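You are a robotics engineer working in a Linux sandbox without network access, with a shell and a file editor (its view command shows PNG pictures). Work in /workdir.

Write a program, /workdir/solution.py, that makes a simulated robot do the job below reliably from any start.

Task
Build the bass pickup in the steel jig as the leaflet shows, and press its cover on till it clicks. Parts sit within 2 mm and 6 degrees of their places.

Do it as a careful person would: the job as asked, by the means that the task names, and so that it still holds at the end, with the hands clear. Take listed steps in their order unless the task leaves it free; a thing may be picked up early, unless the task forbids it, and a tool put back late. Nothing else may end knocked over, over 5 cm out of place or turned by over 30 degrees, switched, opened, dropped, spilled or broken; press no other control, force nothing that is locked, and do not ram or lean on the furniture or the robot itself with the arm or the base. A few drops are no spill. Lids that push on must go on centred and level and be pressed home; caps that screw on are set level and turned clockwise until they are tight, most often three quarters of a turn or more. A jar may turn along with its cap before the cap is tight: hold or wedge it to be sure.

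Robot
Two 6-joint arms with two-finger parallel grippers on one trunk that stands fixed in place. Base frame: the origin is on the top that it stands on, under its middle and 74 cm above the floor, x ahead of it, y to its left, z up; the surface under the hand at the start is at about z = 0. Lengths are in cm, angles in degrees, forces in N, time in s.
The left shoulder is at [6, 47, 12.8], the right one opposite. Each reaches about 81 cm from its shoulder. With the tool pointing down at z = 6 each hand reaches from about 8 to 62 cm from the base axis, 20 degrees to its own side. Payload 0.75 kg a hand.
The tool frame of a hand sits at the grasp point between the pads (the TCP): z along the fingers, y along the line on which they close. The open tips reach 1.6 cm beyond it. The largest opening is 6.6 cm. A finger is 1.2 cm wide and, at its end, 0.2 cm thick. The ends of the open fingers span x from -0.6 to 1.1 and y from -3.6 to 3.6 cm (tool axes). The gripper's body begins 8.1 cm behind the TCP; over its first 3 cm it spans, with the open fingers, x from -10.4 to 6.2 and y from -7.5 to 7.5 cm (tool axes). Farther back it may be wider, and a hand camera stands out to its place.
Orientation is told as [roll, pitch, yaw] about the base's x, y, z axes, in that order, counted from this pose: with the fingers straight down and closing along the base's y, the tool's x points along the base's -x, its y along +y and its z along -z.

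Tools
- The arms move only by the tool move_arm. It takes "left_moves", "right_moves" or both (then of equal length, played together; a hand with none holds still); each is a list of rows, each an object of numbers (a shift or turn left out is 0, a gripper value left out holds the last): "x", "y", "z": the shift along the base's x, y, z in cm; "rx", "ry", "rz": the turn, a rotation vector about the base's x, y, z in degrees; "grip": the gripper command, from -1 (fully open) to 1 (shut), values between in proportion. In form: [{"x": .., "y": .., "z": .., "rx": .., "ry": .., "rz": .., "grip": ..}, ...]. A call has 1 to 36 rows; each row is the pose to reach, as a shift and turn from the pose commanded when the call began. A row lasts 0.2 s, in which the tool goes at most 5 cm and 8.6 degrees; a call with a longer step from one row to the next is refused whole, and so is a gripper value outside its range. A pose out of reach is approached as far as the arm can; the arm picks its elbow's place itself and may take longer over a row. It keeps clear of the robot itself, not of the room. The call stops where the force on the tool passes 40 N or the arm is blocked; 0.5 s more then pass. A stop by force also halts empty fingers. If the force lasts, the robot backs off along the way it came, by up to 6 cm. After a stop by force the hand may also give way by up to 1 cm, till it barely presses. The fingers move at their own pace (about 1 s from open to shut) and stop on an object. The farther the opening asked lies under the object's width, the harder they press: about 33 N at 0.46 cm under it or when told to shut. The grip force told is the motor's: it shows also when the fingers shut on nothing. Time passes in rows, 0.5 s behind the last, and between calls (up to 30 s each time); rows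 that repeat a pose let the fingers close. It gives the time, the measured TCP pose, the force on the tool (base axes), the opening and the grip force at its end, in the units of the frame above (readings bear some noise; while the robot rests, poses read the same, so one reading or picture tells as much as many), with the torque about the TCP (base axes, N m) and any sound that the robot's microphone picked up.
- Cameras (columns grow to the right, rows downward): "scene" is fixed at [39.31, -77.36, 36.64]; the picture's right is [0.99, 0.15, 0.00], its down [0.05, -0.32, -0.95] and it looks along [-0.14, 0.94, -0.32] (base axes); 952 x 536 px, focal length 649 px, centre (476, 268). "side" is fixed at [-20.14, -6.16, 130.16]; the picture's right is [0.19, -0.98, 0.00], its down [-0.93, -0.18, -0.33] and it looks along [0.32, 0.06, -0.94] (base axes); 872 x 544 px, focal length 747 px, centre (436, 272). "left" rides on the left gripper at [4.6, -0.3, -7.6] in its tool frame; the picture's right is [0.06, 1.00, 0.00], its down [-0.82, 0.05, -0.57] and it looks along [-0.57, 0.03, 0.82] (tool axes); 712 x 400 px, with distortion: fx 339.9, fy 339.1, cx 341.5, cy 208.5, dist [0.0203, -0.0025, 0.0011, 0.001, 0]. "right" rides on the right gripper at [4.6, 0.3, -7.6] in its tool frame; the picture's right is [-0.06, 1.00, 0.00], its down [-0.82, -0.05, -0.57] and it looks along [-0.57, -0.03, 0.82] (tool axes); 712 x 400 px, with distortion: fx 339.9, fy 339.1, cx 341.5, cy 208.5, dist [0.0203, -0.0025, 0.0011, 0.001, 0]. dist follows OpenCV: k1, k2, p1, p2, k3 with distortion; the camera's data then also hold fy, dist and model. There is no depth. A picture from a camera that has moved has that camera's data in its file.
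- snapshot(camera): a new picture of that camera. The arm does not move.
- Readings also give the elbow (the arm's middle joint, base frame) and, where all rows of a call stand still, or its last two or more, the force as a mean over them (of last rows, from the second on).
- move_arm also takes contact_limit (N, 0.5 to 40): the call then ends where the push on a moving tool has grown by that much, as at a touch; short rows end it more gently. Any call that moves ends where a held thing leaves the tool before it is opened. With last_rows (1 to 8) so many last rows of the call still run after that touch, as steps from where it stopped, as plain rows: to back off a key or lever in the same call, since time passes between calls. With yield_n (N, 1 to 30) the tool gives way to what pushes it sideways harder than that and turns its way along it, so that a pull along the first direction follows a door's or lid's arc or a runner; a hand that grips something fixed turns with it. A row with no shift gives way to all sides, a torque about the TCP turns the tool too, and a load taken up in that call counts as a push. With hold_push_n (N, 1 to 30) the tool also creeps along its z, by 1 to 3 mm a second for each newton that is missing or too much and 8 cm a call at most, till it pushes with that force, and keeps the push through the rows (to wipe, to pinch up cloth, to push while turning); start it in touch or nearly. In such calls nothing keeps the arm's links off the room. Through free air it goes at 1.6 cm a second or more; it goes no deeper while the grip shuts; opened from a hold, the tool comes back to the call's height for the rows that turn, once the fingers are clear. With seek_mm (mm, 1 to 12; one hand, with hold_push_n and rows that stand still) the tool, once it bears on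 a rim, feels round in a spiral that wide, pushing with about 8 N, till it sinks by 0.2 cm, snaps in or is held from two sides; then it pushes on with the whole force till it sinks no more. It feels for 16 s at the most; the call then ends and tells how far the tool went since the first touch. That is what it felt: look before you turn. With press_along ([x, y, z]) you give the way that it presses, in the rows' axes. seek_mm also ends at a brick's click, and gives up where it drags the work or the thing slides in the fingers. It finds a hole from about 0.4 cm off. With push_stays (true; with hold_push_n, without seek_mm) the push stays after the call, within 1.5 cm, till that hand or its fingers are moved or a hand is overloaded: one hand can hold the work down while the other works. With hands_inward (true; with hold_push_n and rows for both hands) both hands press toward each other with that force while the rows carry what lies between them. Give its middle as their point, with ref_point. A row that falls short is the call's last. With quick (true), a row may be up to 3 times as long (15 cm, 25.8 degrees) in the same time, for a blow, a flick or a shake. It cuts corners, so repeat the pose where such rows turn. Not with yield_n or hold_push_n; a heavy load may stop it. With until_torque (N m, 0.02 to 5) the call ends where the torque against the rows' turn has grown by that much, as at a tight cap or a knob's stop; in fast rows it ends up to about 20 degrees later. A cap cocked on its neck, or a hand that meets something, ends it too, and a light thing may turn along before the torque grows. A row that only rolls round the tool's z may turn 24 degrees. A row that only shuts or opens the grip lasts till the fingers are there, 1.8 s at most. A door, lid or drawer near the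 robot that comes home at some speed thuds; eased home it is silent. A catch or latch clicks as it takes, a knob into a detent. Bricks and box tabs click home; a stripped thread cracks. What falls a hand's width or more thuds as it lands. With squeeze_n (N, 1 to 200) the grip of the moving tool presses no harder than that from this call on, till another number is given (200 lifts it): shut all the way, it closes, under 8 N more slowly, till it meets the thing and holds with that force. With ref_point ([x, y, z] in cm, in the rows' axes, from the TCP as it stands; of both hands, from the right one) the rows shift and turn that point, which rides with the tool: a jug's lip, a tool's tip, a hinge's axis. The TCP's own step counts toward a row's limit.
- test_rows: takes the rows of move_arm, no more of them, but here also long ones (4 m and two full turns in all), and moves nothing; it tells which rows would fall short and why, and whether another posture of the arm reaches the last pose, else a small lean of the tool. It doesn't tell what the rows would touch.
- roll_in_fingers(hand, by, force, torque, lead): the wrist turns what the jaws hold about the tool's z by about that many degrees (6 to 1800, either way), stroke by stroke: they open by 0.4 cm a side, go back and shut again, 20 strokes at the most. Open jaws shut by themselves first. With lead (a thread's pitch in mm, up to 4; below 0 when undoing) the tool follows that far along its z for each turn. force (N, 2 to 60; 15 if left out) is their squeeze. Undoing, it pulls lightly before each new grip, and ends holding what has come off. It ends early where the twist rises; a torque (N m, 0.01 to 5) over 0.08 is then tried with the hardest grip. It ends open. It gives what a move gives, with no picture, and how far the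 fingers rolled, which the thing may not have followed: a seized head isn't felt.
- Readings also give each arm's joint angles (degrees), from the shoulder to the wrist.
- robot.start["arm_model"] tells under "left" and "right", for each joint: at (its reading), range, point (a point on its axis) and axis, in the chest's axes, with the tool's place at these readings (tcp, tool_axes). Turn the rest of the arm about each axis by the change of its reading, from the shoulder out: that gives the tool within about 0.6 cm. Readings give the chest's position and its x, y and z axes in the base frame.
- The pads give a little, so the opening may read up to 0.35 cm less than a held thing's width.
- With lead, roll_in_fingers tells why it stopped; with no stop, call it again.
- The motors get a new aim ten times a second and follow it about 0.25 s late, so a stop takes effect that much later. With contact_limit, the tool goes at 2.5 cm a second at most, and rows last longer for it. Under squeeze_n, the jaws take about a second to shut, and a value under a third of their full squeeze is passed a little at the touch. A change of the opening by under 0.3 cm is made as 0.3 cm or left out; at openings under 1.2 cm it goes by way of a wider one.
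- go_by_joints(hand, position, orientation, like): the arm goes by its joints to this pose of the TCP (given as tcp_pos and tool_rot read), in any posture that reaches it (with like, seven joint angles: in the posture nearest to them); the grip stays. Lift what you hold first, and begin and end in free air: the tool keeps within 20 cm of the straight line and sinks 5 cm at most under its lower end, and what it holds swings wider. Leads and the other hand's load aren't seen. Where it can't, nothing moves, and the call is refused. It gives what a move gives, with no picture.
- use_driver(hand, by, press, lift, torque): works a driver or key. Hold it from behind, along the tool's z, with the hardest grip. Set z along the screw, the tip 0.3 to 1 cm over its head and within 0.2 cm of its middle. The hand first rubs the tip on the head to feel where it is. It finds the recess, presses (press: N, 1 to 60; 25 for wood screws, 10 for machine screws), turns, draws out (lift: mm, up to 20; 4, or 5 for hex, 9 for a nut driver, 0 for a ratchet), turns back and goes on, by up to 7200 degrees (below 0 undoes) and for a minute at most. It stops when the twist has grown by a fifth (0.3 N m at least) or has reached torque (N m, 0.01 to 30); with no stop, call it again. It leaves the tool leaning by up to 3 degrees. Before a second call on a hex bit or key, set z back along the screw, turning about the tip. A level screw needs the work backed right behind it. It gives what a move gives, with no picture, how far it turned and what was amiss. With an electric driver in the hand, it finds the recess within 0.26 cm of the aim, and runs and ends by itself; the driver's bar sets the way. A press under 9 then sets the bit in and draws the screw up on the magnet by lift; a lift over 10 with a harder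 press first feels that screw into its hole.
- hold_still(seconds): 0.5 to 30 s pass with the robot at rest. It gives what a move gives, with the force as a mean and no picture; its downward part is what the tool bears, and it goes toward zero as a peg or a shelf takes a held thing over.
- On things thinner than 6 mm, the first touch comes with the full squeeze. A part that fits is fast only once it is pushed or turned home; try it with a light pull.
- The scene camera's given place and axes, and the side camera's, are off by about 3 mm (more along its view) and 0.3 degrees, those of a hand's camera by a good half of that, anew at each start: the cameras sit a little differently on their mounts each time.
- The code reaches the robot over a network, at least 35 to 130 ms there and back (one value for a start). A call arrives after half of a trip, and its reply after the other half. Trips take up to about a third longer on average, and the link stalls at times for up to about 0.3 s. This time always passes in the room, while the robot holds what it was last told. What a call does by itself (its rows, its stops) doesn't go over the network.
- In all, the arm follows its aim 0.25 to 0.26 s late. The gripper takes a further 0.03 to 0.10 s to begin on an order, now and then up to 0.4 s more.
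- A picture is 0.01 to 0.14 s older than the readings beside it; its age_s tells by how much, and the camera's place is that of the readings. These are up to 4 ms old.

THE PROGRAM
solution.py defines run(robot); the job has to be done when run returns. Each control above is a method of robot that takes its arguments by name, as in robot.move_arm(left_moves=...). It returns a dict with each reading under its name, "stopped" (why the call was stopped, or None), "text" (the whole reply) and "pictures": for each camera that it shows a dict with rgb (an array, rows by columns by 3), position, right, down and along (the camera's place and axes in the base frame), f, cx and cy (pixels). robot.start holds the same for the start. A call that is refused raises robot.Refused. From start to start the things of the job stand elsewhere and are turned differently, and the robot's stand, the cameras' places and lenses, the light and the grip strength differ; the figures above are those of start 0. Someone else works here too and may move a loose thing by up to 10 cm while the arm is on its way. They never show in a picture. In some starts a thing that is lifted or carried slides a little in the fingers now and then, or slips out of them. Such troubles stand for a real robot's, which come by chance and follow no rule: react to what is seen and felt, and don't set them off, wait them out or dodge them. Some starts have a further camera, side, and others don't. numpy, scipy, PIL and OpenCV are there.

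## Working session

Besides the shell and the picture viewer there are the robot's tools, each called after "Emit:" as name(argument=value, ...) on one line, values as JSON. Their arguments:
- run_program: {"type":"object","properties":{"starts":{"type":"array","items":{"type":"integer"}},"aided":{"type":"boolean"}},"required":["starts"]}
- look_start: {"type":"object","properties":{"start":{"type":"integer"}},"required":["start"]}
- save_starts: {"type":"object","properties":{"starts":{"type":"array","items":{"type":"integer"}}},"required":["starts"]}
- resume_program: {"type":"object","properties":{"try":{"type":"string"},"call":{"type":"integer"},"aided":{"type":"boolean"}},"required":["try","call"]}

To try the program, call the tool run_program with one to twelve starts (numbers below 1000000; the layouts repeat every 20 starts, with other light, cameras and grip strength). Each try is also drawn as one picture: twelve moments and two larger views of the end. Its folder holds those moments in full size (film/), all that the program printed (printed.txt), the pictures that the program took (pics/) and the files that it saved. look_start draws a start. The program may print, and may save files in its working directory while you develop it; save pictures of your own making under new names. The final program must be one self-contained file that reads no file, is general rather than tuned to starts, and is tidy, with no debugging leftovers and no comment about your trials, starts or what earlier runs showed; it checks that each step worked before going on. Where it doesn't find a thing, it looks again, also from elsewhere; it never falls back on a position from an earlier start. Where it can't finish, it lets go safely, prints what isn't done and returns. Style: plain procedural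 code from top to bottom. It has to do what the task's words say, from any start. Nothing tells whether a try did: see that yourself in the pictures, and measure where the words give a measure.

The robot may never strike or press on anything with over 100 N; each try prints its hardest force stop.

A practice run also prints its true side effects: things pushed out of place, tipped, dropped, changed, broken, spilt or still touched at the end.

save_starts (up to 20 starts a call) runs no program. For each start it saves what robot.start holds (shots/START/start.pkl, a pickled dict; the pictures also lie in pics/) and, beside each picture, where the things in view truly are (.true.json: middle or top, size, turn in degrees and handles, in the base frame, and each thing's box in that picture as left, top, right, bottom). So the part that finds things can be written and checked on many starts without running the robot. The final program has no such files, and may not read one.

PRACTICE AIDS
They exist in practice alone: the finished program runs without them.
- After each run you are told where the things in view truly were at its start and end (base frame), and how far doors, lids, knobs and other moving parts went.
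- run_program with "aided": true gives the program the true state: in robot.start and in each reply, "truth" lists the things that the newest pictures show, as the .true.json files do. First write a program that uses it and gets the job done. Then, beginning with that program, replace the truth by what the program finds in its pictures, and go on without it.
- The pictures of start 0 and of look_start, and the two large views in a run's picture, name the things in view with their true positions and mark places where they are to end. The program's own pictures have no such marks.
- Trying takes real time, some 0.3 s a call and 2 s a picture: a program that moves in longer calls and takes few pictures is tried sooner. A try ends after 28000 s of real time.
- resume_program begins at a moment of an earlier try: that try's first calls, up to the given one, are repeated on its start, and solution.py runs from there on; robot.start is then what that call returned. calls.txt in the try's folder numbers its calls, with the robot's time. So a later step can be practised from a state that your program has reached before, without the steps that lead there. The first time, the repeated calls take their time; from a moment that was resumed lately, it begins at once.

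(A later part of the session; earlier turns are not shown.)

```bash
cd /workdir && wc -l parts/*.py harness.py && cat parts/p1_geometry.py parts/p2*.py
```

```text
  184 parts/p1_geometry.py
  168 parts/p2_motion.py
  292 parts/p3_vision.py
  272 parts/p4_finder.py
  188 parts/p5_planning.py
   97 parts/p6_survey.py
  375 parts/p7_build.py
   83 harness.py
 1659 total
"""Builds the bass pickup in its jig: base plate, two bars, two coils, eight poles, cover.

Lengths are in cm. A pose is a 4 x 4 matrix. A part's frame sits in the middle of its
underside, with x along its length and z up.
"""
import cv2
import numpy as np
from scipy.spatial.transform import Rotation

SIDE = {"left": 1, "right": -1}
TOOL_DOWN = np.diag([-1.0, 1.0, -1.0, 1.0])
UPPER_ARM, FOREARM, HAND, ELBOW_SET = 30.594, 30.0, 20.0, 11.31

state = {}
arms = {}


class Trouble(Exception):
    """A step did not go as planned."""


# ---------------------------------------------------------------- poses

def turn(axis, degrees):
    """Poses turned about axis 0, 1 or 2."""
    angle = np.radians(degrees)
    pose = np.tile(np.eye(4), np.shape(angle) + (1, 1))
    i, j = (axis + 1) % 3, (axis + 2) % 3
    pose[..., i, i] = pose[..., j, j] = np.cos(angle)
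    pose[..., j, i] = np.sin(angle)
    pose[..., i, j] = -np.sin(angle)
    return pose


def shift(x=0.0, y=0.0, z=0.0):
    offset = np.stack(np.broadcast_arrays(x, y, z), -1)
    pose = np.tile(np.eye(4), offset.shape[:-1] + (1, 1))
    pose[..., :3, 3] = offset
    return pose


def invert(pose):
    return np.linalg.inv(pose)


def apply(pose, points):
    return np.asarray(points) @ np.swapaxes(pose[..., :3, :3], -1, -2) + pose[..., None, :3, 3]


def from_twist(twist):
    """The pose for a shift and a rotation vector (radians)."""
    pose = shift(*twist[:3])
    pose[:3, :3] = cv2.Rodrigues(np.array(twist[3:], float))[0]
    return pose


def to_twist(pose):
    return np.concatenate([pose[..., :3, 3], Rotation.from_matrix(pose[..., :3, :3]).as_rotvec()], -1)


def heading(pose):
    return np.degrees(np.arctan2(pose[1, 0], pose[0, 0]))


def tilt(pose):
    return np.degrees(np.arccos(np.clip(pose[..., 2, 2], -1, 1)))


def unit(vector):
    return vector / (np.linalg.norm(vector, axis=-1, keepdims=True) + 1e-12)


def grid(*axes):
    return [a.ravel() for a in np.meshgrid(*axes, indexing="ij")]


# ---------------------------------------------------------------- arm model

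def shoulder(hand):
    return shift(6, 47 * SIDE[hand], 12.8)


def forward(hand, q):
    """The tool pose that six joint angles give on an ideal arm."""
    q, sign = np.moveaxis(q, -1, 0), -SIDE[hand]
    return (shoulder(hand) @ turn(2, sign * q[0]) @ turn(1, q[1] + ELBOW_SET) @ shift(z=UPPER_ARM)
            @ turn(1, q[2] - ELBOW_SET) @ shift(z=FOREARM) @ turn(2, sign * q[3]) @ turn(1, q[4])
            @ turn(2, sign * q[5]) @ shift(z=HAND))


def backward(hand, tool):
    """The joint angles of an ideal arm for a tool pose."""
    x, y, z = np.moveaxis(tool[..., :3, 3] - HAND * tool[..., :3, 2] - shoulder(hand)[:3, 3], -1, 0)
    bend = np.arccos(np.clip((x * x + y * y + z * z - UPPER_ARM ** 2 - FOREARM ** 2)
                             / (2 * UPPER_ARM * FOREARM), -1, 1))
    lean = np.arctan2(np.hypot(x, y), z) - np.arctan2(FOREARM * np.sin(bend), UPPER_ARM + FOREARM * np.cos(bend))
    waist, lean, bend = np.degrees([np.arctan2(y, x), lean, bend])
    wrist = turn(1, -lean - bend) @ turn(2, -waist) @ tool
    roll, spin = np.degrees([np.arctan2(wrist[..., 1, 2], wrist[..., 0, 2]),
                             np.arctan2(wrist[..., 2, 1], -wrist[..., 2, 0])])
    sign = -SIDE[hand]
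    return np.stack([sign * waist, lean - ELBOW_SET, bend + ELBOW_SET, sign * roll, tilt(wrist), sign * spin], -1)


def weight_load(q):
    """How hard the arm's own weight loads the shoulder and the elbow (about 1 at work)."""
    elbow = np.sin(np.radians(q[..., 1] + q[..., 2]))
    return np.stack([0.92 * np.sin(np.radians(q[..., 1] + ELBOW_SET)) + 0.6 * elbow, elbow], -1)


# What is unknown about each arm, with its likely size: six joint offsets and the bending of
# two joints (degrees), then the twists of the arm's foot and of its camera.
ARM_DOUBT = np.array([2, 1, 1, 3, 2, 4, 0.5, 0.5,
                      0.15, 0.15, 0.15, 0.002, 0.002, 0.002,
                      0.2, 0.2, 0.35, 0.004, 0.004, 0.004])


def joint_error(q, errors):
    error = errors[:6] + np.zeros_like(q)
    error[..., 1:3] += errors[6:8] * (weight_load(q) - 1)
    return error


def foot_error(hand, errors):
    return shoulder(hand) @ from_twist(errors[8:14]) @ invert(shoulder(hand))


def tool_pose(hand, q, errors=None):
    """Where the tool truly is when the joints read q."""
    errors = arms[hand]["errors"] if errors is None else errors
    return foot_error(hand, errors) @ forward(hand, q + joint_error(q, errors))


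def joints_for(hand, tool):
    """What the joints read when the tool truly is at this pose."""
    errors = arms[hand]["errors"]
    q = backward(hand, invert(foot_error(hand, errors)) @ tool)
    return q - joint_error(q - errors[:6], errors)


def camera_mount(hand, errors=None):
    errors = arms[hand]["errors"] if errors is None else errors
    return arms[hand]["mount"] @ from_twist(errors[14:])


def camera_pose(view):
    return tool_pose(view["hand"], view["q"]) @ camera_mount(view["hand"])


def jig_pose(place=None):
    x, y, yaw = state["jig"] if place is None else place
    return shift(x, y) @ turn(2, yaw)


def calibration_misfit(values):
    """How badly a guess of the jig's place and of both arms' errors explains all sightings."""
    misfit = []
    for hand, errors in zip(SIDE, values[3:].reshape(2, -1)):
        arm = arms[hand]
        to_camera = invert(camera_mount(hand, errors))
        misfit.append(errors / ARM_DOUBT)
        for seen, weight in arm["finger sightings"]:
            misfit.append(weight @ to_twist(invert(seen) @ to_camera))
        if arm["jig sightings"]:
            q, seen, weight = (np.array(column) for column in zip(*arm["jig sightings"]))
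            expected = to_camera @ invert(tool_pose(hand, q, errors)) @ jig_pose(values[:3])
            miss = (weight @ to_twist(invert(seen) @ expected)[..., None])[..., 0]
            misfit.append((miss / (1 + (miss ** 2).sum(1, keepdims=True) / 40) ** 0.25).ravel())
    return np.concatenate(misfit)


def calibrate(rounds=2):
    """Updates the jig's place and the errors of both arms."""
    values = np.concatenate([state["jig"]] + [arms[hand]["errors"] for hand in SIDE])
    scale = np.concatenate([[3, 3, 10], ARM_DOUBT, ARM_DOUBT])
    for _ in range(rounds):
        misfit = calibration_misfit(values)
        slope = np.array([calibration_misfit(values + step) - misfit for step in np.diag(scale * 1e-4)]) / 1e-4
        values = values - scale * np.linalg.solve(slope @ slope.T + 0.01 * np.eye(len(values)), slope @ misfit)
    state["jig"] = values[:3]
    for hand, errors in zip(SIDE, values[3:].reshape(2, -1)):
        arms[hand]["errors"] = errors


# ---------------------------------------------------------------- motion

WIDEST = 6.6
JOINT_LOW = np.array([-65, -90, 24, -150, 12, -172])
JOINT_HIGH = np.array([76.4, 66, 170, 150, 123, 172])


def read_pose(hand):
    reply = state["reply"]
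    pose = shift(*reply[hand + "_tcp_pos"])
    pose[:3, :3] = Rotation.from_euler("xyz", reply[hand + "_tool_rot"], degrees=True).as_matrix()
    return pose @ TOOL_DOWN


def read_joints(hand):
    return backward(hand, read_pose(hand))


def read_opening(hand):
    return state["reply"][hand + "_gripper_width"]


def tool_now(hand):
    return tool_pose(hand, read_joints(hand))


def slack(q):
    """The command lead that just bears the arm's weight, and the further lead that friction takes up."""
    load = weight_load(q)[0]
    return np.array([0, -0.95 * load, -0.4, 0, 0, 0]), np.array([0.03, 0.45 + 0.5 * abs(load), 0.12, 0, 0, 0])


def as_row(start, pose):
    step = np.concatenate([pose[:3, 3] - start[:3, 3], np.degrees(to_twist(pose @ invert(start))[3:])])
    return dict(zip(("x", "y", "z", "rx", "ry", "rz"), map(float, step)))


def set_command(hand, q):
    """Sends the arm to q outright, after which the pose that it is commanded to is known."""
    pose = forward(hand, q)
    angles = Rotation.from_matrix((pose @ TOOL_DOWN)[:3, :3]).as_euler("xyz", degrees=True)
    state["reply"] = state["robot"].go_by_joints(hand=hand, position=pose[:3, 3].tolist(), orientation=angles.tolist())
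    arms[hand].update(command=q, lead=np.zeros(6), way=np.zeros(6))


def back_off(hand):
    """Lifts the hand a little after a call that left its commanded pose unknown."""
    state["reply"] = state["robot"].move_arm(**{hand + "_moves": [{"z": z} for z in (1.0, 2.5, 4.0, 4.0)]})
    q = np.clip(read_joints(hand), JOINT_LOW, JOINT_HIGH - 1)
    set_command(hand, q + slack(q)[0])


def send(hand, commands, opening=None, **options):
    """Plays joint commands as rows of tool poses."""
    arm, poses = arms[hand], []
    start, last = forward(hand, arm["command"]), arm["command"]
    for command in commands:
        path = forward(hand, np.linspace(last, command, 13))
        step = np.linalg.norm(to_twist(invert(path[:-1]) @ path[1:]).reshape(-1, 2, 3), axis=2)
        count = int(12 * (step / [4.5, 0.125]).max()) + 1
        poses += list(forward(hand, np.linspace(last, command, count + 1)[1:]))
        last = command
    while poses:
        rows = []
        for pose in poses[:36]:
            row = as_row(start, pose)
            if np.linalg.norm([row["rx"], row["ry"], row["rz"]]) > 80:
                break
            rows.append(row if opening is None else dict(row, grip=float(1 - 2 * min(opening, WIDEST) / WIDEST)))
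        reply = state["reply"] = state["robot"].move_arm(**{hand + "_moves": rows}, **options)
        start, poses = poses[len(rows) - 1], poses[len(rows):]
        if reply["stopped"] or "out of reach" in reply["text"] or \
                np.linalg.norm(read_pose(hand)[:3, 3] - start[:3, 3]) > 4:
            back_off(hand)
            raise Trouble("the %s arm was stopped: %s" % (hand, reply["stopped"] or "it fell short"))
    arm["command"] = last


def follow(hand, path, opening=None, learn=0.5):
    """Moves through joint readings, leading each joint by its sag and friction.

    The move ends with a small shake of the shoulder's command, which lets the joints come to
    rest close to their aim. What they still miss is added to the lead.
    """
    arm, last, commands = arms[hand], read_joints(hand), []
    for q in path:
        arm["way"] = np.where(abs(q - last) > 0.02, np.sign(q - last), arm["way"] * [1, 0, 1, 1, 1, 1])
        sag, friction = slack(q)
        way = arm["way"][1]
        lead = sag + arm["lead"] + arm["way"] * friction + [0, arm["shoulder lead"][way], 0, 0, 0, 0]
        if way and not commands:
            commands.append(last + lead)
        commands.append(q + lead)
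        last = q
    rest, shake = commands[-1].copy(), np.array([0, 0.4, 0, 0, 0, 0])
    rest[1] = last[1] + sag[1]
    commands = commands + commands[-1:] if way else commands[:-1]
    send(hand, commands + [rest - shake, rest + shake, rest], opening)
    miss = learn * np.clip(last - read_joints(hand), -0.5, 0.5)
    arm["lead"] = np.clip(arm["lead"] + miss * [1, 0, 1, 1, 1, 1], -0.8, 0.8)
    if way:
        arm["shoulder lead"][way] = np.clip(arm["shoulder lead"][way] + miss[1], -1, 1)


def reachable(q):
    return np.all((q > JOINT_LOW - 4) & (q < JOINT_HIGH + [0.4, 2, 4, 4, 2, 2]), -1)


def glide(hand, goal, opening=None, pace=1.5):
    """Moves the tool along a straight line and slows down toward its end."""
    start = tool_now(hand)
    twist = to_twist(invert(start) @ goal)
    count = int(max(np.linalg.norm(twist[:3]) / pace, np.linalg.norm(twist[3:]) / 0.08)) + 2
    shares = 1 - (1 - np.arange(1, count + 1) / count) ** 1.6
    path = joints_for(hand, np.array([start @ from_twist(twist * share) for share in shares]))
    if not reachable(path[-1]):
        raise Trouble("the %s arm cannot reach there" % hand)
    follow(hand, np.clip(path, JOINT_LOW - 4, JOINT_HIGH + [0.4, 2, 4, 4, 2, 2]), opening)


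def settle(hand, goal, point, across=0.04, upright=0.07, tries=7):
    """Creeps until a point that rides with the tool is where the goal pose puts it.

    Small errors are left to the light joints, since the shoulder sticks. Returns the miss.
    """
    point = np.append(point, 1)
    weight = np.array([1, 1, 0.6, 2, 2, 4])

    def gap(tools, tool):
        return np.concatenate([((tools - tool) @ point)[..., :3], to_twist(tools @ invert(tool))[..., 3:]], -1)

    for attempt in range(tries + 1):
        q = read_joints(hand)
        tool = tool_pose(hand, q)
        miss = gap(goal, tool)
        ease = 1 + 0.1 * attempt
        if attempt == tries or (np.hypot(*miss[:2]) + 3 * max(abs(miss[5]) - 0.004, 0) < across * ease
                                and abs(miss[2]) < upright * ease and np.hypot(*miss[3:5]) < 0.025):
            return miss
        slope = (gap(tool_pose(hand, q + 0.01 * np.eye(6)), tool) / 0.01 * weight).T
        step = np.linalg.solve(slope, miss * weight)
        if abs(step[1]) < 0.3:
            step = np.insert(np.linalg.lstsq(np.delete(slope, 1, 1), miss * weight, rcond=None)[0], 1, 0)
            step *= 0.6 if np.linalg.norm(miss[:3]) < 0.12 else 0.8
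        step = np.clip(step, -3, 3)
        sag = slack(q)
        kept = arms[hand]["command"] - q - sag[0] - arms[hand]["way"] * sag[1]
        arms[hand]["lead"] = np.clip(kept * [1, 0, 1, 1, 1, 1], -0.8, 0.8)
        follow(hand, [np.minimum(q + step, JOINT_HIGH + [0.4, 2, 4, 4, 2, 2])], learn=0.5 if step[1] else 0)


def set_opening(hand, opening, rows=4, **options):
    send(hand, [arms[hand]["command"]] * rows, opening, **options)


def wake(robot):
    state.clear()
    state.update(robot=robot, reply=robot.start, things=[], built=[], boards=[], offset=np.eye(4),
                 leaflet=(MAP_X[-1], MAP_Y[0], MAP_Y[-1]))
    for hand in SIDE:
        arms[hand] = {"errors": np.zeros(len(ARM_DOUBT)), "shoulder lead": {-1: -0.2, 0: 0.0, 1: -0.1},
                      "mount": invert(read_pose(hand)) @ picture_pose(robot.start["pictures"][hand]),
                      "finger sightings": [], "jig sightings": [], "table tone": np.array([-0.24, -0.2, 4.7])}
    for hand in SIDE:
        q = read_joints(hand)
        set_command(hand, q + slack(q)[0])
```

```bash
cd /workdir && cat parts/p3*.py
```

```text
# ---------------------------------------------------------------- edge models
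# An edge point is a row of position, direction, shade and side. Outlines run anticlockwise.
# The shade tells which side of the edge is darker, the side from where alone it shows.

INSIDE, OUTSIDE = 1, -1


def edge_line(start, end, count, shade=0, side=0):
    start, end = np.array(start, float), np.array(end, float)
    share = (np.arange(count)[:, None] + 0.5) / count
    return np.c_[start + (end - start) * share, np.tile([*unit(end - start), shade, side], (count, 1))]


def edge_sides(x, y, z, half_x, half_y, count, shade=0, side=0):
    return np.vstack([edge_line([x - sign * half_x, y - sign * half_y, z], [x + sign * half_x, y - sign * half_y, z],
                                count, shade, side) for sign in (1, -1)])


def edge_ends(x, y, z, half_x, half_y, count, shade=0, side=0):
    return np.vstack([edge_line([x + sign * half_x, y - sign * half_y, z], [x + sign * half_x, y + sign * half_y, z],
                                count, shade, side) for sign in (1, -1)])


def edge_rectangle(z, half_x, half_y, corner, spacing=0.45, shade=0, side=0):
    return np.vstack([edge_sides(0, 0, z, half_x - corner, half_y, int(2 * half_x / spacing) + 2, shade, side),
                      edge_ends(0, 0, z, half_x, half_y - corner, int(2 * half_y / spacing) + 2, shade, side)])


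def edge_circle(x, y, z, radius, count, shade=0, side=0):
    angle = np.arange(count) * 2 * np.pi / count
    return np.c_[x + radius * np.cos(angle), y + radius * np.sin(angle), np.full(count, z),
                 -np.sin(angle), np.cos(angle), np.tile([0, shade, side], (count, 1))]


def block(x, y, half_x, half_y, bottom, top):
    return [x - half_x, y - half_y, bottom, x + half_x, y + half_y, top]


def model(edges, blocks):
    return {"edges": np.vstack(edges), "blocks": np.array(blocks, float).reshape(-1, 6)}


ROWS = (1.175, -1.175)
HOLES = (-2.7, -0.9, 0.9, 2.7)
PINS = (-4.05, 4.05)
FLOOR, DECK, LEDGE = 0.27, 0.65, 1.05
SIZE = {"jig": (14.4, 9.0, 2.0), "plate": (9.2, 4.6, LEDGE), "bar": (6.0, 1.2, 0.8), "coil": (9.0, 2.2, 1.3),
        "pole": (0.95, 0.95, 1.8), "lying pole": (1.8, 0.95, 0.95), "cover": (9.7, 5.1, 2.3)}
MODELS = {
    "jig": model([edge_rectangle(2, 7.2, 4.49, 0.4, 0.6), edge_rectangle(2, 4.745, 2.447, 0.2, shade=INSIDE)],
                 [block(0, 0, 7.2, 4.5, 0, 1.7)]),
    "plate": model([edge_ends(0, 0, LEDGE, 4.6, 2.05, 12), edge_sides(0, 0, DECK, 3.2, 2.3, 18),
                    edge_ends(0, 0, LEDGE, 3.42, 2.05, 10, INSIDE, INSIDE), edge_ends(0, 0, DECK, 3.42, 2.05, 10, OUTSIDE, INSIDE),
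                    edge_rectangle(0, 4.6, 2.3, 0.3, 0.9, side=OUTSIDE)]
                   + [edge_sides(x, 0, LEDGE, 0.35, 2.3, 4) for x in (-4.0, 4.0)]
                   + [edge_ends(0, y, DECK - 0.07, 3.035, 0.5, 4, INSIDE, INSIDE) for y in ROWS]
                   + [edge_ends(0, y, FLOOR, 3.035, 0.5, 4, OUTSIDE, INSIDE) for y in ROWS]
                   + [edge_sides(0, y, FLOOR, 2.8, 0.63, 10, OUTSIDE, INSIDE) for y in ROWS]
                   + [edge_sides(0, y, DECK, 2.8, 0.725, 10, INSIDE) for y in ROWS],
                   [block(0, 0, 4.6, 2.3, 0, FLOOR), block(0, 0, 4.6, 0.44, 0, DECK)]
                   + [block(0, y, 4.6, 0.195, 0, DECK) for y in (-2.105, 2.105)]
                   + [block(x, 0, 0.59, 2.3, 0, LEDGE) for x in (-4.01, 4.01)]
                   + [block(x, y, 0.15, 0.15, 0, 1.8) for x in PINS for y in ROWS]),
    "bar": model([edge_sides(0, 0, 0.8, 2.8, 0.6, 18), edge_ends(0, 0, 0.8, 3, 0.5, 7),
                  edge_rectangle(0, 3, 0.6, 0.1, side=OUTSIDE)], [block(0, 0, 3, 0.6, 0, 0.8)]),
    "coil": model([edge_sides(0, 0, 1.27, 3.9, 1.097, 20), edge_ends(0, 0, 1.27, 4.5, 0.55, 7),
                   edge_rectangle(0, 4.5, 1.1, 0.55, 0.9, side=OUTSIDE)]
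                  + [edge_circle(x, 0, 1.3, 0.57, 14, INSIDE, OUTSIDE) for x in HOLES]
                  + [edge_circle(x, 0, 1.22, 0.49, 12, INSIDE, INSIDE) for x in HOLES]
                  + [edge_circle(x, 0, 1.3, 0.182, 8) for x in PINS],
                  [block(0, 0, 4.5, 1.1, 0, 1.2)]),
    "pole": model([edge_circle(0, 0, 1.8, 0.41, 24)], [block(0, 0, 0.42, 0.42, 0, 1.8)]),
    "lying pole": model([np.zeros((36, 8))], [block(0, 0, 0.9, 0.475, 0, 0.95)]),
    "cover": model([edge_rectangle(2.3, 4.85, 2.55, 0.35), edge_rectangle(0, 4.85, 2.55, 0.35, 0.7, side=OUTSIDE)]
                   + [edge_circle(x, y, 2.3, 0.535, 12, INSIDE) for x in HOLES for y in ROWS],
                   [block(0, 0, 4.85, 2.55, 0, 2.3)]),
}
POLE_TOP = model([edge_circle(0, 0, 1.8, 0.41, 32, side=OUTSIDE), edge_circle(0, 0, 1.735, 0.475, 32, side=INSIDE)], [])
HELD_POLE = model([POLE_TOP["edges"], edge_circle(0, 0, 0.065, 0.475, 40, side=OUTSIDE)]
                  + [edge_line([0, y, 0.15], [0, y, 0.9], 4) for y in (-0.475, 0.475)], [])

# The corners of a fingertip and the ways in which the finger's edges run up from them, in the
# tool frame, for the finger on the +y side of a shut gripper.
TIP_FRONT, TIP_BACK = np.array([0.84, 0.0, 1.6]), np.array([-0.125, 0.0, 1.6])
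UP_FRONT, UP_BACK = np.array([0.205, 0.416, -1.0]), np.array([-0.348, 0.093, -1.0])
TIP_THICKNESS = np.array([0.0, 0.296, 0.0])
PINCH = (TIP_FRONT + TIP_BACK) / 2


def on_finger(points, opening, side):
    return (np.asarray(points) + [0, opening / 2, 0]) * [1, side, 1]


def finger_model(opening):
    lines = ((TIP_FRONT + TIP_THICKNESS + 3 * UP_FRONT, TIP_FRONT + TIP_THICKNESS + 0.3 * UP_FRONT, 14),
             (0.85 * TIP_FRONT + 0.15 * TIP_BACK, 0.15 * TIP_FRONT + 0.85 * TIP_BACK, 8),
             (TIP_BACK + 0.3 * UP_BACK, TIP_BACK + 3 * UP_BACK, 14))
    return model([edge_line(*on_finger(ends, opening, side), count, side)
                  for *ends, count in lines for side in (1, -1)], [])


def block_corners(box):
    return np.stack(grid(box[[0, 3]], box[[1, 4]], box[[2, 5]]), 1)


# ---------------------------------------------------------------- pictures

def picture_pose(picture):
    pose = shift(*picture["position"])
    left, _, right = np.linalg.svd(np.c_[picture["right"], picture["down"], picture["along"]])
    pose[:3, :3] = left @ right
    return pose


def project(view, points):
    """The pixels of points given in the camera's frame."""
    depth = np.maximum(points[..., 2], 0.3)
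    x, y = points[..., 0] / depth, points[..., 1] / depth
    k1, k2, p1, p2, k3 = view["dist"]
    r = np.minimum(x * x + y * y, 3)
    grow = 1 + r * (k1 + r * (k2 + r * k3))
    return np.stack([x * grow + 2 * p1 * x * y + p2 * (r + 2 * x * x),
                     y * grow + p1 * (r + 2 * y * y) + 2 * p2 * x * y], -1) * view["focal"] + view["centre"]


def without(view, outlines, margin):
    """The view with the hulls of some point sets (in the camera's frame) masked out."""
    covered = np.zeros_like(view["free"])
    for points in outlines:
        cv2.fillConvexPoly(covered, cv2.convexHull(np.round(project(view, points)).astype(np.int32)), 1)
    covered = cv2.dilate(covered, cv2.getStructuringElement(cv2.MORPH_ELLIPSE, (2 * margin + 1,) * 2))
    return dict(view, free=view["free"] & (1 - covered))


def make_view(hand, picture, opening):
    view = {"hand": hand, "opening": opening, "image": picture["rgb"].astype(np.float32), "cache": {},
            "q": backward(hand, picture_pose(picture) @ invert(arms[hand]["mount"])),
            "focal": np.array([picture["f"], picture.get("fy", picture["f"])]),
            "centre": np.array([picture["cx"], picture["cy"]]), "dist": picture.get("dist", np.zeros(5)),
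            "free": np.ones(picture["rgb"].shape[:2], np.uint8)}
    blade = [TIP_FRONT, TIP_BACK, TIP_FRONT + TIP_THICKNESS, TIP_FRONT + TIP_THICKNESS + 6 * UP_FRONT,
             TIP_BACK + 7 * UP_BACK, TIP_FRONT + 7 * UP_FRONT * [1, 0.22, 1]]
    carriage = [[2.8, 0.55, -4.5], [2.8, 3.2, -4.5], [2.0, 0.45, -3.6], [0.5, 0.6, -6.5], [0.5, 3.2, -6.5]]
    to_camera = invert(camera_mount(hand))
    return without(view, [apply(to_camera, on_finger(points, opening, side))
                          for points in (blade, carriage) for side in (1, -1)], 4)


def look(hand):
    return make_view(hand, state["robot"].snapshot(camera=hand)["pictures"][hand], read_opening(hand))


def hidden(blocks, points, eye):
    """Which points lie behind one of the blocks, seen from the eye."""
    if not len(blocks):
        return np.zeros(len(points), bool)
    ray = eye - points
    ray = np.where(abs(ray) < 1e-9, 1e-9, ray)
    low, high = (blocks[:, None, :3] + 0.035 - points) / ray, (blocks[:, None, 3:] - 0.035 - points) / ray
    enter, leave = np.minimum(low, high).max(2), np.maximum(low, high).min(2)
    return ((leave > np.maximum(enter, 0)) & (enter < 1)).any(0)


def lying_outline(eye):
    """The flanks of a lying pole and the upper rims of its ends, seen from the eye."""
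    facing = np.arctan2(eye[2] - 0.475, eye[1])
    edges = [edge_line(*([x, 0.46 * np.cos(angle), 0.475 + 0.46 * np.sin(angle)] for x in (-0.7, 0.7)), 9)
             for angle in (facing - 1.54, facing + 1.54)]
    angle = facing + np.linspace(-1.1, 1.1, 9)
    return np.vstack(edges + [np.c_[np.full(9, x), 0.44 * np.cos(angle), 0.475 + 0.44 * np.sin(angle),
                                    np.zeros(9), -np.sin(angle), np.cos(angle), np.zeros((9, 2))] for x in (-0.88, 0.88)])


def edges_in_view(view, shape, pose):
    """The edge points of a shape that face the camera, with their pixels and directions there."""
    edges, eye = shape["edges"], invert(pose)[:3, 3]
    if shape is MODELS["lying pole"]:
        edges = lying_outline(eye)
    else:
        edges = edges[edges[:, 7] * np.cross(edges[:, 3:6], eye - edges[:, :3])[:, 2] >= 0]
        edges = edges[~hidden(shape["blocks"], edges[:, :3], eye)]
    pixels = project(view, apply(pose, edges[:, :3]))
    return edges, pixels, unit(project(view, apply(pose, edges[:, :3] + 0.01 * edges[:, 3:6])) - pixels)


def is_free(view, pixels):
    height, width = view["free"].shape
    x, y = np.moveaxis(np.round(pixels).astype(int), -1, 0)
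    inside = (x > 2) & (x < width - 3) & (y > 2) & (y < height - 3)
    return inside & (view["free"][np.clip(y, 0, height - 1), np.clip(x, 0, width - 1)] > 0)


def measure_edges(view, shape, pose, reach):
    """Looks across each edge of a shape for the picture's edge: points, normals, offsets, contrasts."""
    edges, pixels, along = edges_in_view(view, shape, pose)
    keep = is_free(view, pixels)
    edges, pixels, along = edges[keep], pixels[keep], along[keep]
    normal = np.c_[-along[:, 1], along[:, 0]]
    if not len(edges):
        return edges[:, :3], normal, np.zeros(0), np.zeros(0)
    steps = np.arange(-reach - 1.5, reach + 1.6, 0.5)
    profile = sum(cv2.remap(view["image"], ((pixels + side * along)[:, None] + steps[:, None] * normal[:, None])
                            .astype(np.float32), None, cv2.INTER_CUBIC, borderMode=cv2.BORDER_REPLICATE)
                  for side in (-1, 0, 1)) / 3
    change, steps = profile[:, 3:] - profile[:, :-3], (steps[3:] + steps[:-3]) / 2
    contrast = np.linalg.norm(change, axis=2) / (profile.mean((1, 2))[:, None] + 30)
    contrast[edges[:, 6:7] * change.sum(2) < 0] = 0
    middle = contrast[:, 1:-1]
    peaks = (middle >= contrast[:, :-2]) & (middle > contrast[:, 2:]) & (middle > 0.02)
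    merit = peaks * np.sqrt(middle) * np.exp(-0.5 * (steps[1:-1] / (0.6 * reach)) ** 2)
    best, index = merit.argmax(1) + 1, np.arange(len(edges))
    before, at, after = (contrast[index, best + k] for k in (-1, 0, 1))
    offset = steps[best] + np.clip(0.25 * (before - after) / np.minimum(before - 2 * at + after, -1e-9), -0.5, 0.5)
    return edges[:, :3], normal, offset, np.where(merit.max(1) > 0, at, 0)


def fit(view, shape, pose, doubt, pivot=(0, 0, 0), reaches=(6, 4, 3, 2, 2)):
    """Fits a shape's pose in the camera's frame to the picture's edges.

    doubt is the likely error of the given pose, as a twist about a pivot in the shape's frame. The result
    tells the pose, how many edge points were in view and which share of them the picture bears out.
    """
    expected, lever = pose, np.eye(6)
    lever[:3, 3:] = np.cross(np.eye(3), pivot).T
    prior = lever.T @ np.diag(1 / np.square(doubt)) @ lever
    for reach in reaches:
        points, normal, offset, contrast = measure_edges(view, shape, pose, reach)
        seen = apply(pose, points)
        pull = normal * view["focal"] / seen[:, 2:]
        pull = np.c_[pull, -(pull * seen[:, :2]).sum(1) / seen[:, 2]] @ pose[:3, :3]
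        slope = np.c_[pull, np.cross(points, pull)]
        step, astray = np.zeros(6), to_twist(invert(expected) @ pose)
        for scale in (0.5 * reach, 0.3 * reach, max(0.2 * reach, 0.5)):
            weight = np.minimum(contrast / 0.15, 1) / (1 + ((offset - slope @ step) / scale) ** 2) ** 2
            knowledge = (slope.T * weight) @ slope + prior
            step = np.linalg.solve(knowledge, slope.T @ (weight * offset) - prior @ astray)
        pose = pose @ from_twist(step)
    agree = np.minimum(contrast / 0.06, 1) * (abs(offset - slope @ step) < 0.8)
    return {"pose": pose, "count": len(points), "share": agree.sum() / max(len(points), 1), "knowledge": knowledge}


def edge_maps(view):
    """How near each pixel is to an edge, for eight directions of the edge."""
    if "edges" not in view["cache"]:
        image = cv2.GaussianBlur(view["image"], (0, 0), 1.0)
        dx, dy = cv2.Sobel(image, -1, 1, 0) / 8, cv2.Sobel(image, -1, 0, 1) / 8
        xx, xy, yy = (dx * dx).sum(2), (dx * dy).sum(2), (dy * dy).sum(2)
        contrast = np.sqrt(xx + yy) / (cv2.GaussianBlur(image.mean(2), (0, 0), 3) + 30)
        strength, angle = np.clip((contrast - 0.012) / 0.05, 0, 1), 0.5 * np.arctan2(2 * xy, xx - yy)
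        view["cache"]["edges"] = np.array([
            cv2.GaussianBlur(cv2.dilate((strength * np.cos(angle - k * np.pi / 8) ** 8).astype(np.float32),
                                        np.ones((3, 3))), (0, 0), 1.2) for k in range(8)])
    return view["cache"]["edges"]


def slide(view, shape, poses, radius, count):
    """Slides each pose across the picture and returns the few that match its edges best."""
    maps, found = edge_maps(view), []
    steps = np.arange(-radius, radius + 1, 2)
    offsets = np.stack(grid(steps, steps), 1)
    for pose in poses:
        _, pixels, along = edges_in_view(view, shape, pose)
        direction = np.round(np.arctan2(-along[:, 0], along[:, 1]) / (np.pi / 8)).astype(int) % 8
        moved = np.round(pixels[:, None] + offsets).astype(int)
        free = is_free(view, moved)
        moved *= free[..., None]
        score = (maps[direction[:, None], moved[..., 1], moved[..., 0]] * free).sum(0) / (free.sum(0) + 0.2 * len(pixels))
        score = score.astype(np.float32).reshape(len(steps), -1)
        peaks = np.flatnonzero(score == cv2.dilate(score, np.ones((5, 5))))
        for k in peaks[np.argsort(-score.ravel()[peaks])[:2]]:
            sideways = np.append(offsets[k] / view["focal"] * pose[2, 3], 0)
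            found.append((score.ravel()[k], shift(*sideways) @ pose))
    return [pose for _, pose in sorted(found, key=lambda entry: -entry[0])[:count]]


def merit(match):
    return match["share"] * match["count"] / (match["count"] + 10)


def locate(view, shape, poses, doubt, radius, count=4, pivot=(0, 0, 0)):
    """The best fit of a shape near any of some guessed poses."""
    return max((fit(view, shape, pose, doubt, pivot, (4, 3, 2, 2))
                for pose in slide(view, shape, poses, radius, count)), key=merit)


def track(view, shape, poses, doubt, radius, pivot=(0, 0, 0)):
    """The fit of a shape at the first pose, unless one farther off is clearly better."""
    near = fit(view, shape, poses[0], doubt, pivot)
    far = locate(view, shape, poses, doubt, radius, 3, pivot)
    return far if merit(far) > 1.15 * merit(near) else near
```

```bash
cd /workdir && cat parts/p4*.py
```

```text
# ---------------------------------------------------------------- finding things

CELL = 0.25
MAP_X, MAP_Y = np.arange(-6, 64, CELL), np.arange(-52, 52, CELL)
BOARD, RACK = 0.9, 1.6
LEAFLET_LEAN = 0.65
COLOUR = {"jig": "steel", "plate": "red", "cover": "pale", "coil": "dull", "bar": "dull"}
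NEEDED = {"cover": 1, "plate": 1, "coil": 2, "bar": 2, "pole": 8}
HALF_TURN = turn(2, 180)


def colours(view):
    """Masks of the kinds of surface in a view, judged against the table's green."""
    if "colours" not in view["cache"]:
        logs = np.log(cv2.GaussianBlur(view["image"], (0, 0), 1.0) + 6)
        tone = np.dstack([logs[..., 0] - logs[..., 1], logs[..., 2] - logs[..., 1], logs[..., 1]])
        table = (tone[..., 0] < -0.1) & (tone[..., 0] + tone[..., 1] < -0.27) & (view["free"] > 0)
        if table.sum() > 4000:
            arms[view["hand"]]["table tone"] = np.median(tone[table], 0)
        red, blue, light = np.moveaxis(tone - arms[view["hand"]]["table tone"], -1, 0)
        grey = (blue > 0.09) & (red > 0.1) & (red < 0.45)
        view["cache"]["colours"] = {
            "wood": (red > 0.42) & (red < 0.66) & (blue < 0.06) & (blue > -0.25),
            "red": (red > 0.72) & (blue > -0.27),
            "steel": grey & (light > -0.3),
            "dull": (grey & (light < 0.45)) | ((light < -0.9) & (red > 0.1)),
            "pale": (red > 0.17) & (red < 0.42) & (blue > -0.15) & (light > 0.1)}
    return view["cache"]["colours"]


def top_view(view, colour, height):
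    """A map of a level plane: 1 where it shows that colour, -1 where another, 0 where it is not seen."""
    x, y = grid(MAP_X, MAP_Y)
    seen = apply(invert(camera_pose(view)), np.c_[x, y, np.full(len(x), height)])
    pixels = project(view, seen)
    pixels[(seen[:, 2] < 3) | (np.linalg.norm(seen, axis=1) > 48)] = -9
    signs = ((colours(view)[colour] * 2.0 - 1) * view["free"]).astype(np.float32)
    return cv2.remap(signs, pixels.reshape(len(MAP_X), -1, 2).astype(np.float32), None, cv2.INTER_LINEAR)


def on_plane(view, pixels, height):
    """Where the rays through some pixels meet a level plane."""
    camera = camera_pose(view)
    matrix = np.array([[view["focal"][0], 0, view["centre"][0]], [0, view["focal"][1], view["centre"][1]], [0, 0, 1]])
    flat = cv2.undistortPoints(np.reshape(pixels, (-1, 1, 2)).astype(float), matrix, np.array(view["dist"], float))[:, 0]
    rays = np.c_[flat, np.ones(len(flat))] @ camera[:3, :3].T
    return camera[:3, 3] + rays * (height - camera[2, 3]) / np.minimum(rays[:, 2:], -1e-3)


def on_table(x, y):
    """Whether a place is clear of the leaflet and of the robot's own mast and feet."""
    foot, right, left = state["leaflet"]
    return (((x < foot) | ((x < foot + 10) & ((y < right) | (y > left))))
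            & (np.hypot(x, y) > 6.5) & (np.hypot(x - 6, abs(y) - 47) > 11.5))


def rectangles(view, kind, count):
    """The places and headings at which a patch of a part's colour and outline shows best."""
    length, width, height = SIZE[kind]
    plane = top_view(view, COLOUR[kind], {"jig": 0, "bar": RACK}.get(kind, 0.6) + height)
    plane *= on_table(MAP_X[:, None], MAP_Y)
    rows, columns = np.nonzero(plane > 0.5)
    if len(rows) * CELL ** 2 < 0.3 * length * width:
        return []
    reach = int(length / 2 / CELL) + 10
    top, left = max(rows.min() - reach, 0), max(columns.min() - reach, 0)
    plane = plane[top:rows.max() + reach, left:columns.max() + reach]
    x, y = np.mgrid[-reach:reach + 1, -reach:reach + 1] * CELL
    yaws, scores = np.arange(0, 180, 7.5), []
    for angle in np.radians(yaws):
        beyond = np.maximum(abs(x * np.cos(angle) + y * np.sin(angle)) - length / 2,
                            abs(y * np.cos(angle) - x * np.sin(angle)) - width / 2)
        inside, around = beyond < 0, (beyond > 0.2) & (beyond < 0.8)
        kernel = 0.6 * inside / inside.sum() - 0.4 * around / around.sum()
        scores.append(cv2.filter2D(plane, -1, kernel.astype(np.float32), borderType=cv2.BORDER_CONSTANT))
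    best, yaw = np.max(scores, 0), yaws[np.argmax(scores, 0)]
    peaks = np.argwhere((best == cv2.dilate(best, np.ones((9, 9)))) & (best > 0.42))
    return [(MAP_X[top + i], MAP_Y[left + j], yaw[i, j]) for i, j in sorted(peaks, key=lambda at: -best[tuple(at)])[:count]]


def resting_poses(kind, x, y, yaw):
    """The ways in which a part may lie there: flat, or tipped over the edge of a board."""
    flat = {"jig": (0,), "bar": (0, BOARD, RACK)}.get(kind, (0, BOARD))
    tips = {"jig": (), "bar": (), "coil": (-30, -14, 14, 30)}.get(kind, (-13, 13))
    middle = SIZE[kind][2] / 2
    return [shift(x, y, z + middle) @ lean @ turn(2, yaw + twist) @ shift(z=-middle)
            for z, lean in [(z, np.eye(4)) for z in flat] + [(0.8, turn(axis, tip)) for axis in (0, 1) for tip in tips]
            for twist in (-4, 0, 4)]


def spread_of(view, kind, match):
    """How far a fitted pose may be off: by the fit itself and, the farther away, by the arm's errors."""
    eye = invert(match["pose"])[:3, 3]
    spread = np.linalg.inv(match["knowledge"]) + np.diag([0.02 + 0.0003 * eye @ eye] * 3 + [0.0001 * eye @ eye] * 3) ** 2
    if "pole" in kind:
        sight = unit(eye - [0, 0, SIZE[kind][2]])
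        spread[:3, :3] += 0.4 * np.outer(sight, sight)
    return spread


def colour_agrees(view, kind, pose):
    """Whether a part's top has its colour at this pose, and what lies around it has not."""
    length, width, height = SIZE[kind]
    inside = edge_rectangle(DECK if kind == "plate" else height, length / 2 - 0.3, width / 2 - 0.3, 0.2)
    around = edge_rectangle(height, length / 2 + 0.8, width / 2 + 0.8, 0.2)
    shares = []
    for points in (inside, around):
        pixels = project(view, apply(pose, points[:, :3]))
        x, y = np.round(pixels[is_free(view, pixels)]).astype(int).T
        shares.append(colours(view)[COLOUR[kind]][y, x].sum() / max(len(x), 1))
    return shares[0] > 0.75 and shares[1] < 0.45


def ground(point):
    return BOARD if any(np.all(abs(invert(pose) @ [*point[:2], 0, 1])[:2] < half) for pose, half in state["boards"]) else 0


def spot_parts(view, kind):
    """The fits of all parts of a kind that show clearly in a view."""
    to_camera, found = invert(camera_pose(view)), []
    for x, y, yaw in rectangles(view, kind, 4 if COLOUR[kind] == "dull" else 2):
        poses = [to_camera @ pose for pose in resting_poses(kind, x, y, yaw)]
        radius = int(np.clip(550 / poses[0][2, 3], 14, 44))
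        lean = 0.01 if kind == "bar" else 0.25
        match = locate(view, MODELS[kind], poses, [1, 1, 0.8, lean, lean, 0.2], radius, 6, (0, 0, SIZE[kind][2]))
        if match["share"] > (0.72 if kind == "bar" else 0.62) and match["count"] > 0.35 * len(MODELS[kind]["edges"]) \
                and colour_agrees(view, kind, match["pose"]):
            found.append(match)
    return found


def shines_along(view, pose):
    """Whether bare steel shows along a lying pole at this pose."""
    along, across = grid(np.linspace(-0.65, 0.65, 6), np.linspace(-0.3, 0.3, 5))
    pixels = project(view, apply(pose, np.c_[along, across, np.full(len(along), 0.7)]))
    free = is_free(view, pixels)
    x, y = np.round(pixels * free[:, None]).astype(int).T
    return (colours(view)["steel"][y, x] & free).reshape(6, 5).any(1).sum() >= 4


def spot_poles(view):
    """The kinds and fits of the poles in a view: small patches of bare steel that are end faces or flanks."""
    to_camera, found = invert(camera_pose(view)), []
    mask = cv2.morphologyEx(colours(view)["steel"] * view["free"], cv2.MORPH_OPEN, np.ones((3, 3)))
    _, _, stats, middles = cv2.connectedComponentsWithStats(mask)
    for area, middle in zip(stats[1:, 4], middles[1:]):
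        standing, lying = (to_camera @ shift(*on_plane(view, middle, ground(on_plane(view, middle, z + 0.45)[0]) + z)[0])
                           @ shift(z=-z) for z in (1.8, 0.8))
        scale = view["focal"][0] / max(standing[2, 3] - 1.5, 3)
        if scale < 7 or not 0.15 < area / scale ** 2 < 2.5:
            continue
        match = locate(view, MODELS["pole"], [standing], [1, 1, 0.35, 0.02, 0.02, 0.01], int(0.7 * scale), 2)
        if match["share"] > 0.7 and match["count"] >= 18:
            found.append(("pole", match))
            continue
        match = locate(view, MODELS["lying pole"], lying @ turn(2, np.arange(0, 180, 15)),
                       [1, 1, 0.3, 0.01, 0.02, 0.2], int(0.5 * scale), 3, (0, 0, 0.475))
        if match["share"] > 0.66 and match["count"] >= 27 and shines_along(view, match["pose"]):
            found.append(("lying pole", match))
    return found


def middle_of(thing):
    return (thing["pose"] @ [0, 0, SIZE[thing["kind"]][2] / 2, 1])[:3]


def covers(thing, point, margin):
    """Whether a point lies over a thing's outline."""
    local = invert(thing["pose"]) @ [*point[:2], middle_of(thing)[2], 1]
    return np.all(abs(local[:2]) < np.array(SIZE[thing["kind"]][:2]) / 2 + margin)


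def update(thing, pose, spread):
    """Merges a new measurement into what is known of a thing, or starts afresh if the two disagree."""
    if pose[:3, 0] @ thing["pose"][:3, 0] < 0:
        flip = np.diag([-1.0, -1, 1] * 2)
        pose, spread = pose @ HALF_TURN, flip @ spread @ flip
    change = to_twist(invert(thing["pose"]) @ pose)
    weight = np.linalg.inv(thing["spread"] + spread)
    if change @ weight @ change > 30:
        thing.update(pose=pose, spread=spread)
        return
    gain = thing["spread"] @ weight
    thing.update(pose=thing["pose"] @ from_twist(gain @ change),
                 spread=(np.eye(6) - gain) @ thing["spread"] + np.diag([0.04] * 3 + [0.004] * 3) ** 2)


def forget(thing):
    state["things"] = [other for other in state["things"] if other is not thing]


def missing(kind):
    return NEEDED[kind] - sum(built == kind for built, _ in state["built"])


def notice(views, skip=None):
    """Adds the loose parts that show in some views to the list of things."""
    jig = {"kind": "jig", "pose": jig_pose()}
    for view, sought in ((view, sought) for sought in NEEDED if missing(sought) for view in views):
        for kind, match in spot_poles(view) if sought == "pole" else [(sought, match) for match in spot_parts(view, sought)]:
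            new = {"kind": kind, "pose": camera_pose(view) @ match["pose"], "spread": spread_of(view, kind, match),
                   "merit": merit(match)}
            middle = middle_of(new)
            if not -0.8 < middle[2] - SIZE[kind][2] / 2 < 2.6 or not on_table(*middle[:2]) or covers(jig, middle, 0.5) \
                    or any(covers(thing, middle, 0) for thing in state["things"]
                           if sought not in thing["kind"] and SIZE[thing["kind"]][0] > SIZE[kind][0]):
                continue
            old = next((thing for thing in state["things"] if sought in thing["kind"] and covers(thing, middle, 0.6)), None)
            if old is None or (old is not skip and (old["kind"], kind) == ("lying pole", "pole")):
                forget(old)
                state["things"].append(new)
            elif old is not skip and old["kind"] == kind and new["merit"] > 0.8 * old["merit"]:
                update(old, new["pose"], new["spread"])
                old["merit"] = max(old["merit"], new["merit"])


def map_table(views):
    """Finds the two boards and the foot of the leaflet that leans behind the jig."""
    square = np.ones((5, 5), np.uint8)
    paper = sum(cv2.morphologyEx(((top_view(view, "steel", 0) > 0.5) | (top_view(view, "pale", 0) > 0.5)).astype(np.uint8),
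                                 cv2.MORPH_OPEN, square) for view in views) > 0
    paper[MAP_X < state["jig"][0] + 8] = False
    rows = np.flatnonzero(paper[:, abs(MAP_Y - state["jig"][1]) < 9].sum(1) * CELL > 8)
    if len(rows):
        edge = MAP_Y[paper[rows[0]:rows[0] + 8].any(0) & (abs(MAP_Y - state["jig"][1]) < 32)]
        state["leaflet"] = MAP_X[rows[0]] - CELL, edge.min() - 0.5, edge.max() + 0.5
    planes = np.array([top_view(view, "wood", BOARD) for view in views])
    wood = ((planes > 0.5).sum(0) > 0.4 * (planes != 0).sum(0)) & (MAP_X < state["leaflet"][0])[:, None]
    wood = cv2.morphologyEx(cv2.morphologyEx(wood.astype(np.uint8), cv2.MORPH_OPEN, square), cv2.MORPH_CLOSE, square)
    state["boards"] = []
    for side in (1, -1):
        rows, columns = np.nonzero(wood * ((MAP_Y - state["jig"][1]) * side > 0))
        if len(rows) * CELL ** 2 > 50:
            middle, size, yaw = cv2.minAreaRect(np.c_[MAP_X[rows], MAP_Y[columns]].astype(np.float32))
            state["boards"].append((shift(*middle) @ turn(2, yaw), np.array(size) / 2 + CELL / 2))


def weight_of(match, length, angle):
    spread = np.linalg.inv(match["knowledge"]) + np.diag([length] * 3 + [angle] * 3) ** 2
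    return np.linalg.cholesky(np.linalg.inv(spread)).T


def sight_fingers(views):
    """Measures how the camera sits on the hand, from the fingers' outline against the brightest of some views."""
    hand, image = views[0]["hand"], np.max([view["image"] for view in views], 0)
    view = dict(views[0], image=image, free=np.ones_like(views[0]["free"]))
    match = max((fit(view, finger_model(view["opening"]), guess @ invert(arms[hand]["mount"]),
                     [0.3, 0.3, 0.4, 0.005, 0.005, 0.005], reaches=(14, 10, 6, 4, 3, 2, 2))
                 for guess in shift(*grid([-0.3, 0, 0.3], [-0.25, 0, 0.25]))), key=merit)
    if match["share"] > 0.75:
        arms[hand]["finger sightings"] = [(match["pose"], weight_of(match, 0.012, 0.01))]
        arms[hand]["errors"][14:] = to_twist(invert(match["pose"] @ arms[hand]["mount"]))


def sight_jig(view):
    """Looks for the empty jig in a view and, if it shows, improves the calibration with it."""
    for match in sorted(spot_parts(view, "jig"), key=merit)[-1:]:
        pose = camera_pose(view) @ match["pose"]
        if abs(pose[2, 3]) > 3 or tilt(pose) > 12:
            return False
        if "jig" not in state:
            state["jig"] = np.array([pose[0, 3], pose[1, 3], heading(pose) % 180])
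        if np.linalg.norm(pose[:2, 3] - state["jig"][:2]) > 7:
            return False
        if pose[:3, 0] @ jig_pose()[:3, 0] < 0:
            match = fit(view, MODELS["jig"], match["pose"] @ HALF_TURN, [1, 1, 1, 0.2, 0.2, 0.2], reaches=(2, 2))
        arms[view["hand"]]["jig sightings"].append((view["q"], match["pose"], weight_of(match, 0.03, 0.002)))
        calibrate()
        return True
    return False
```

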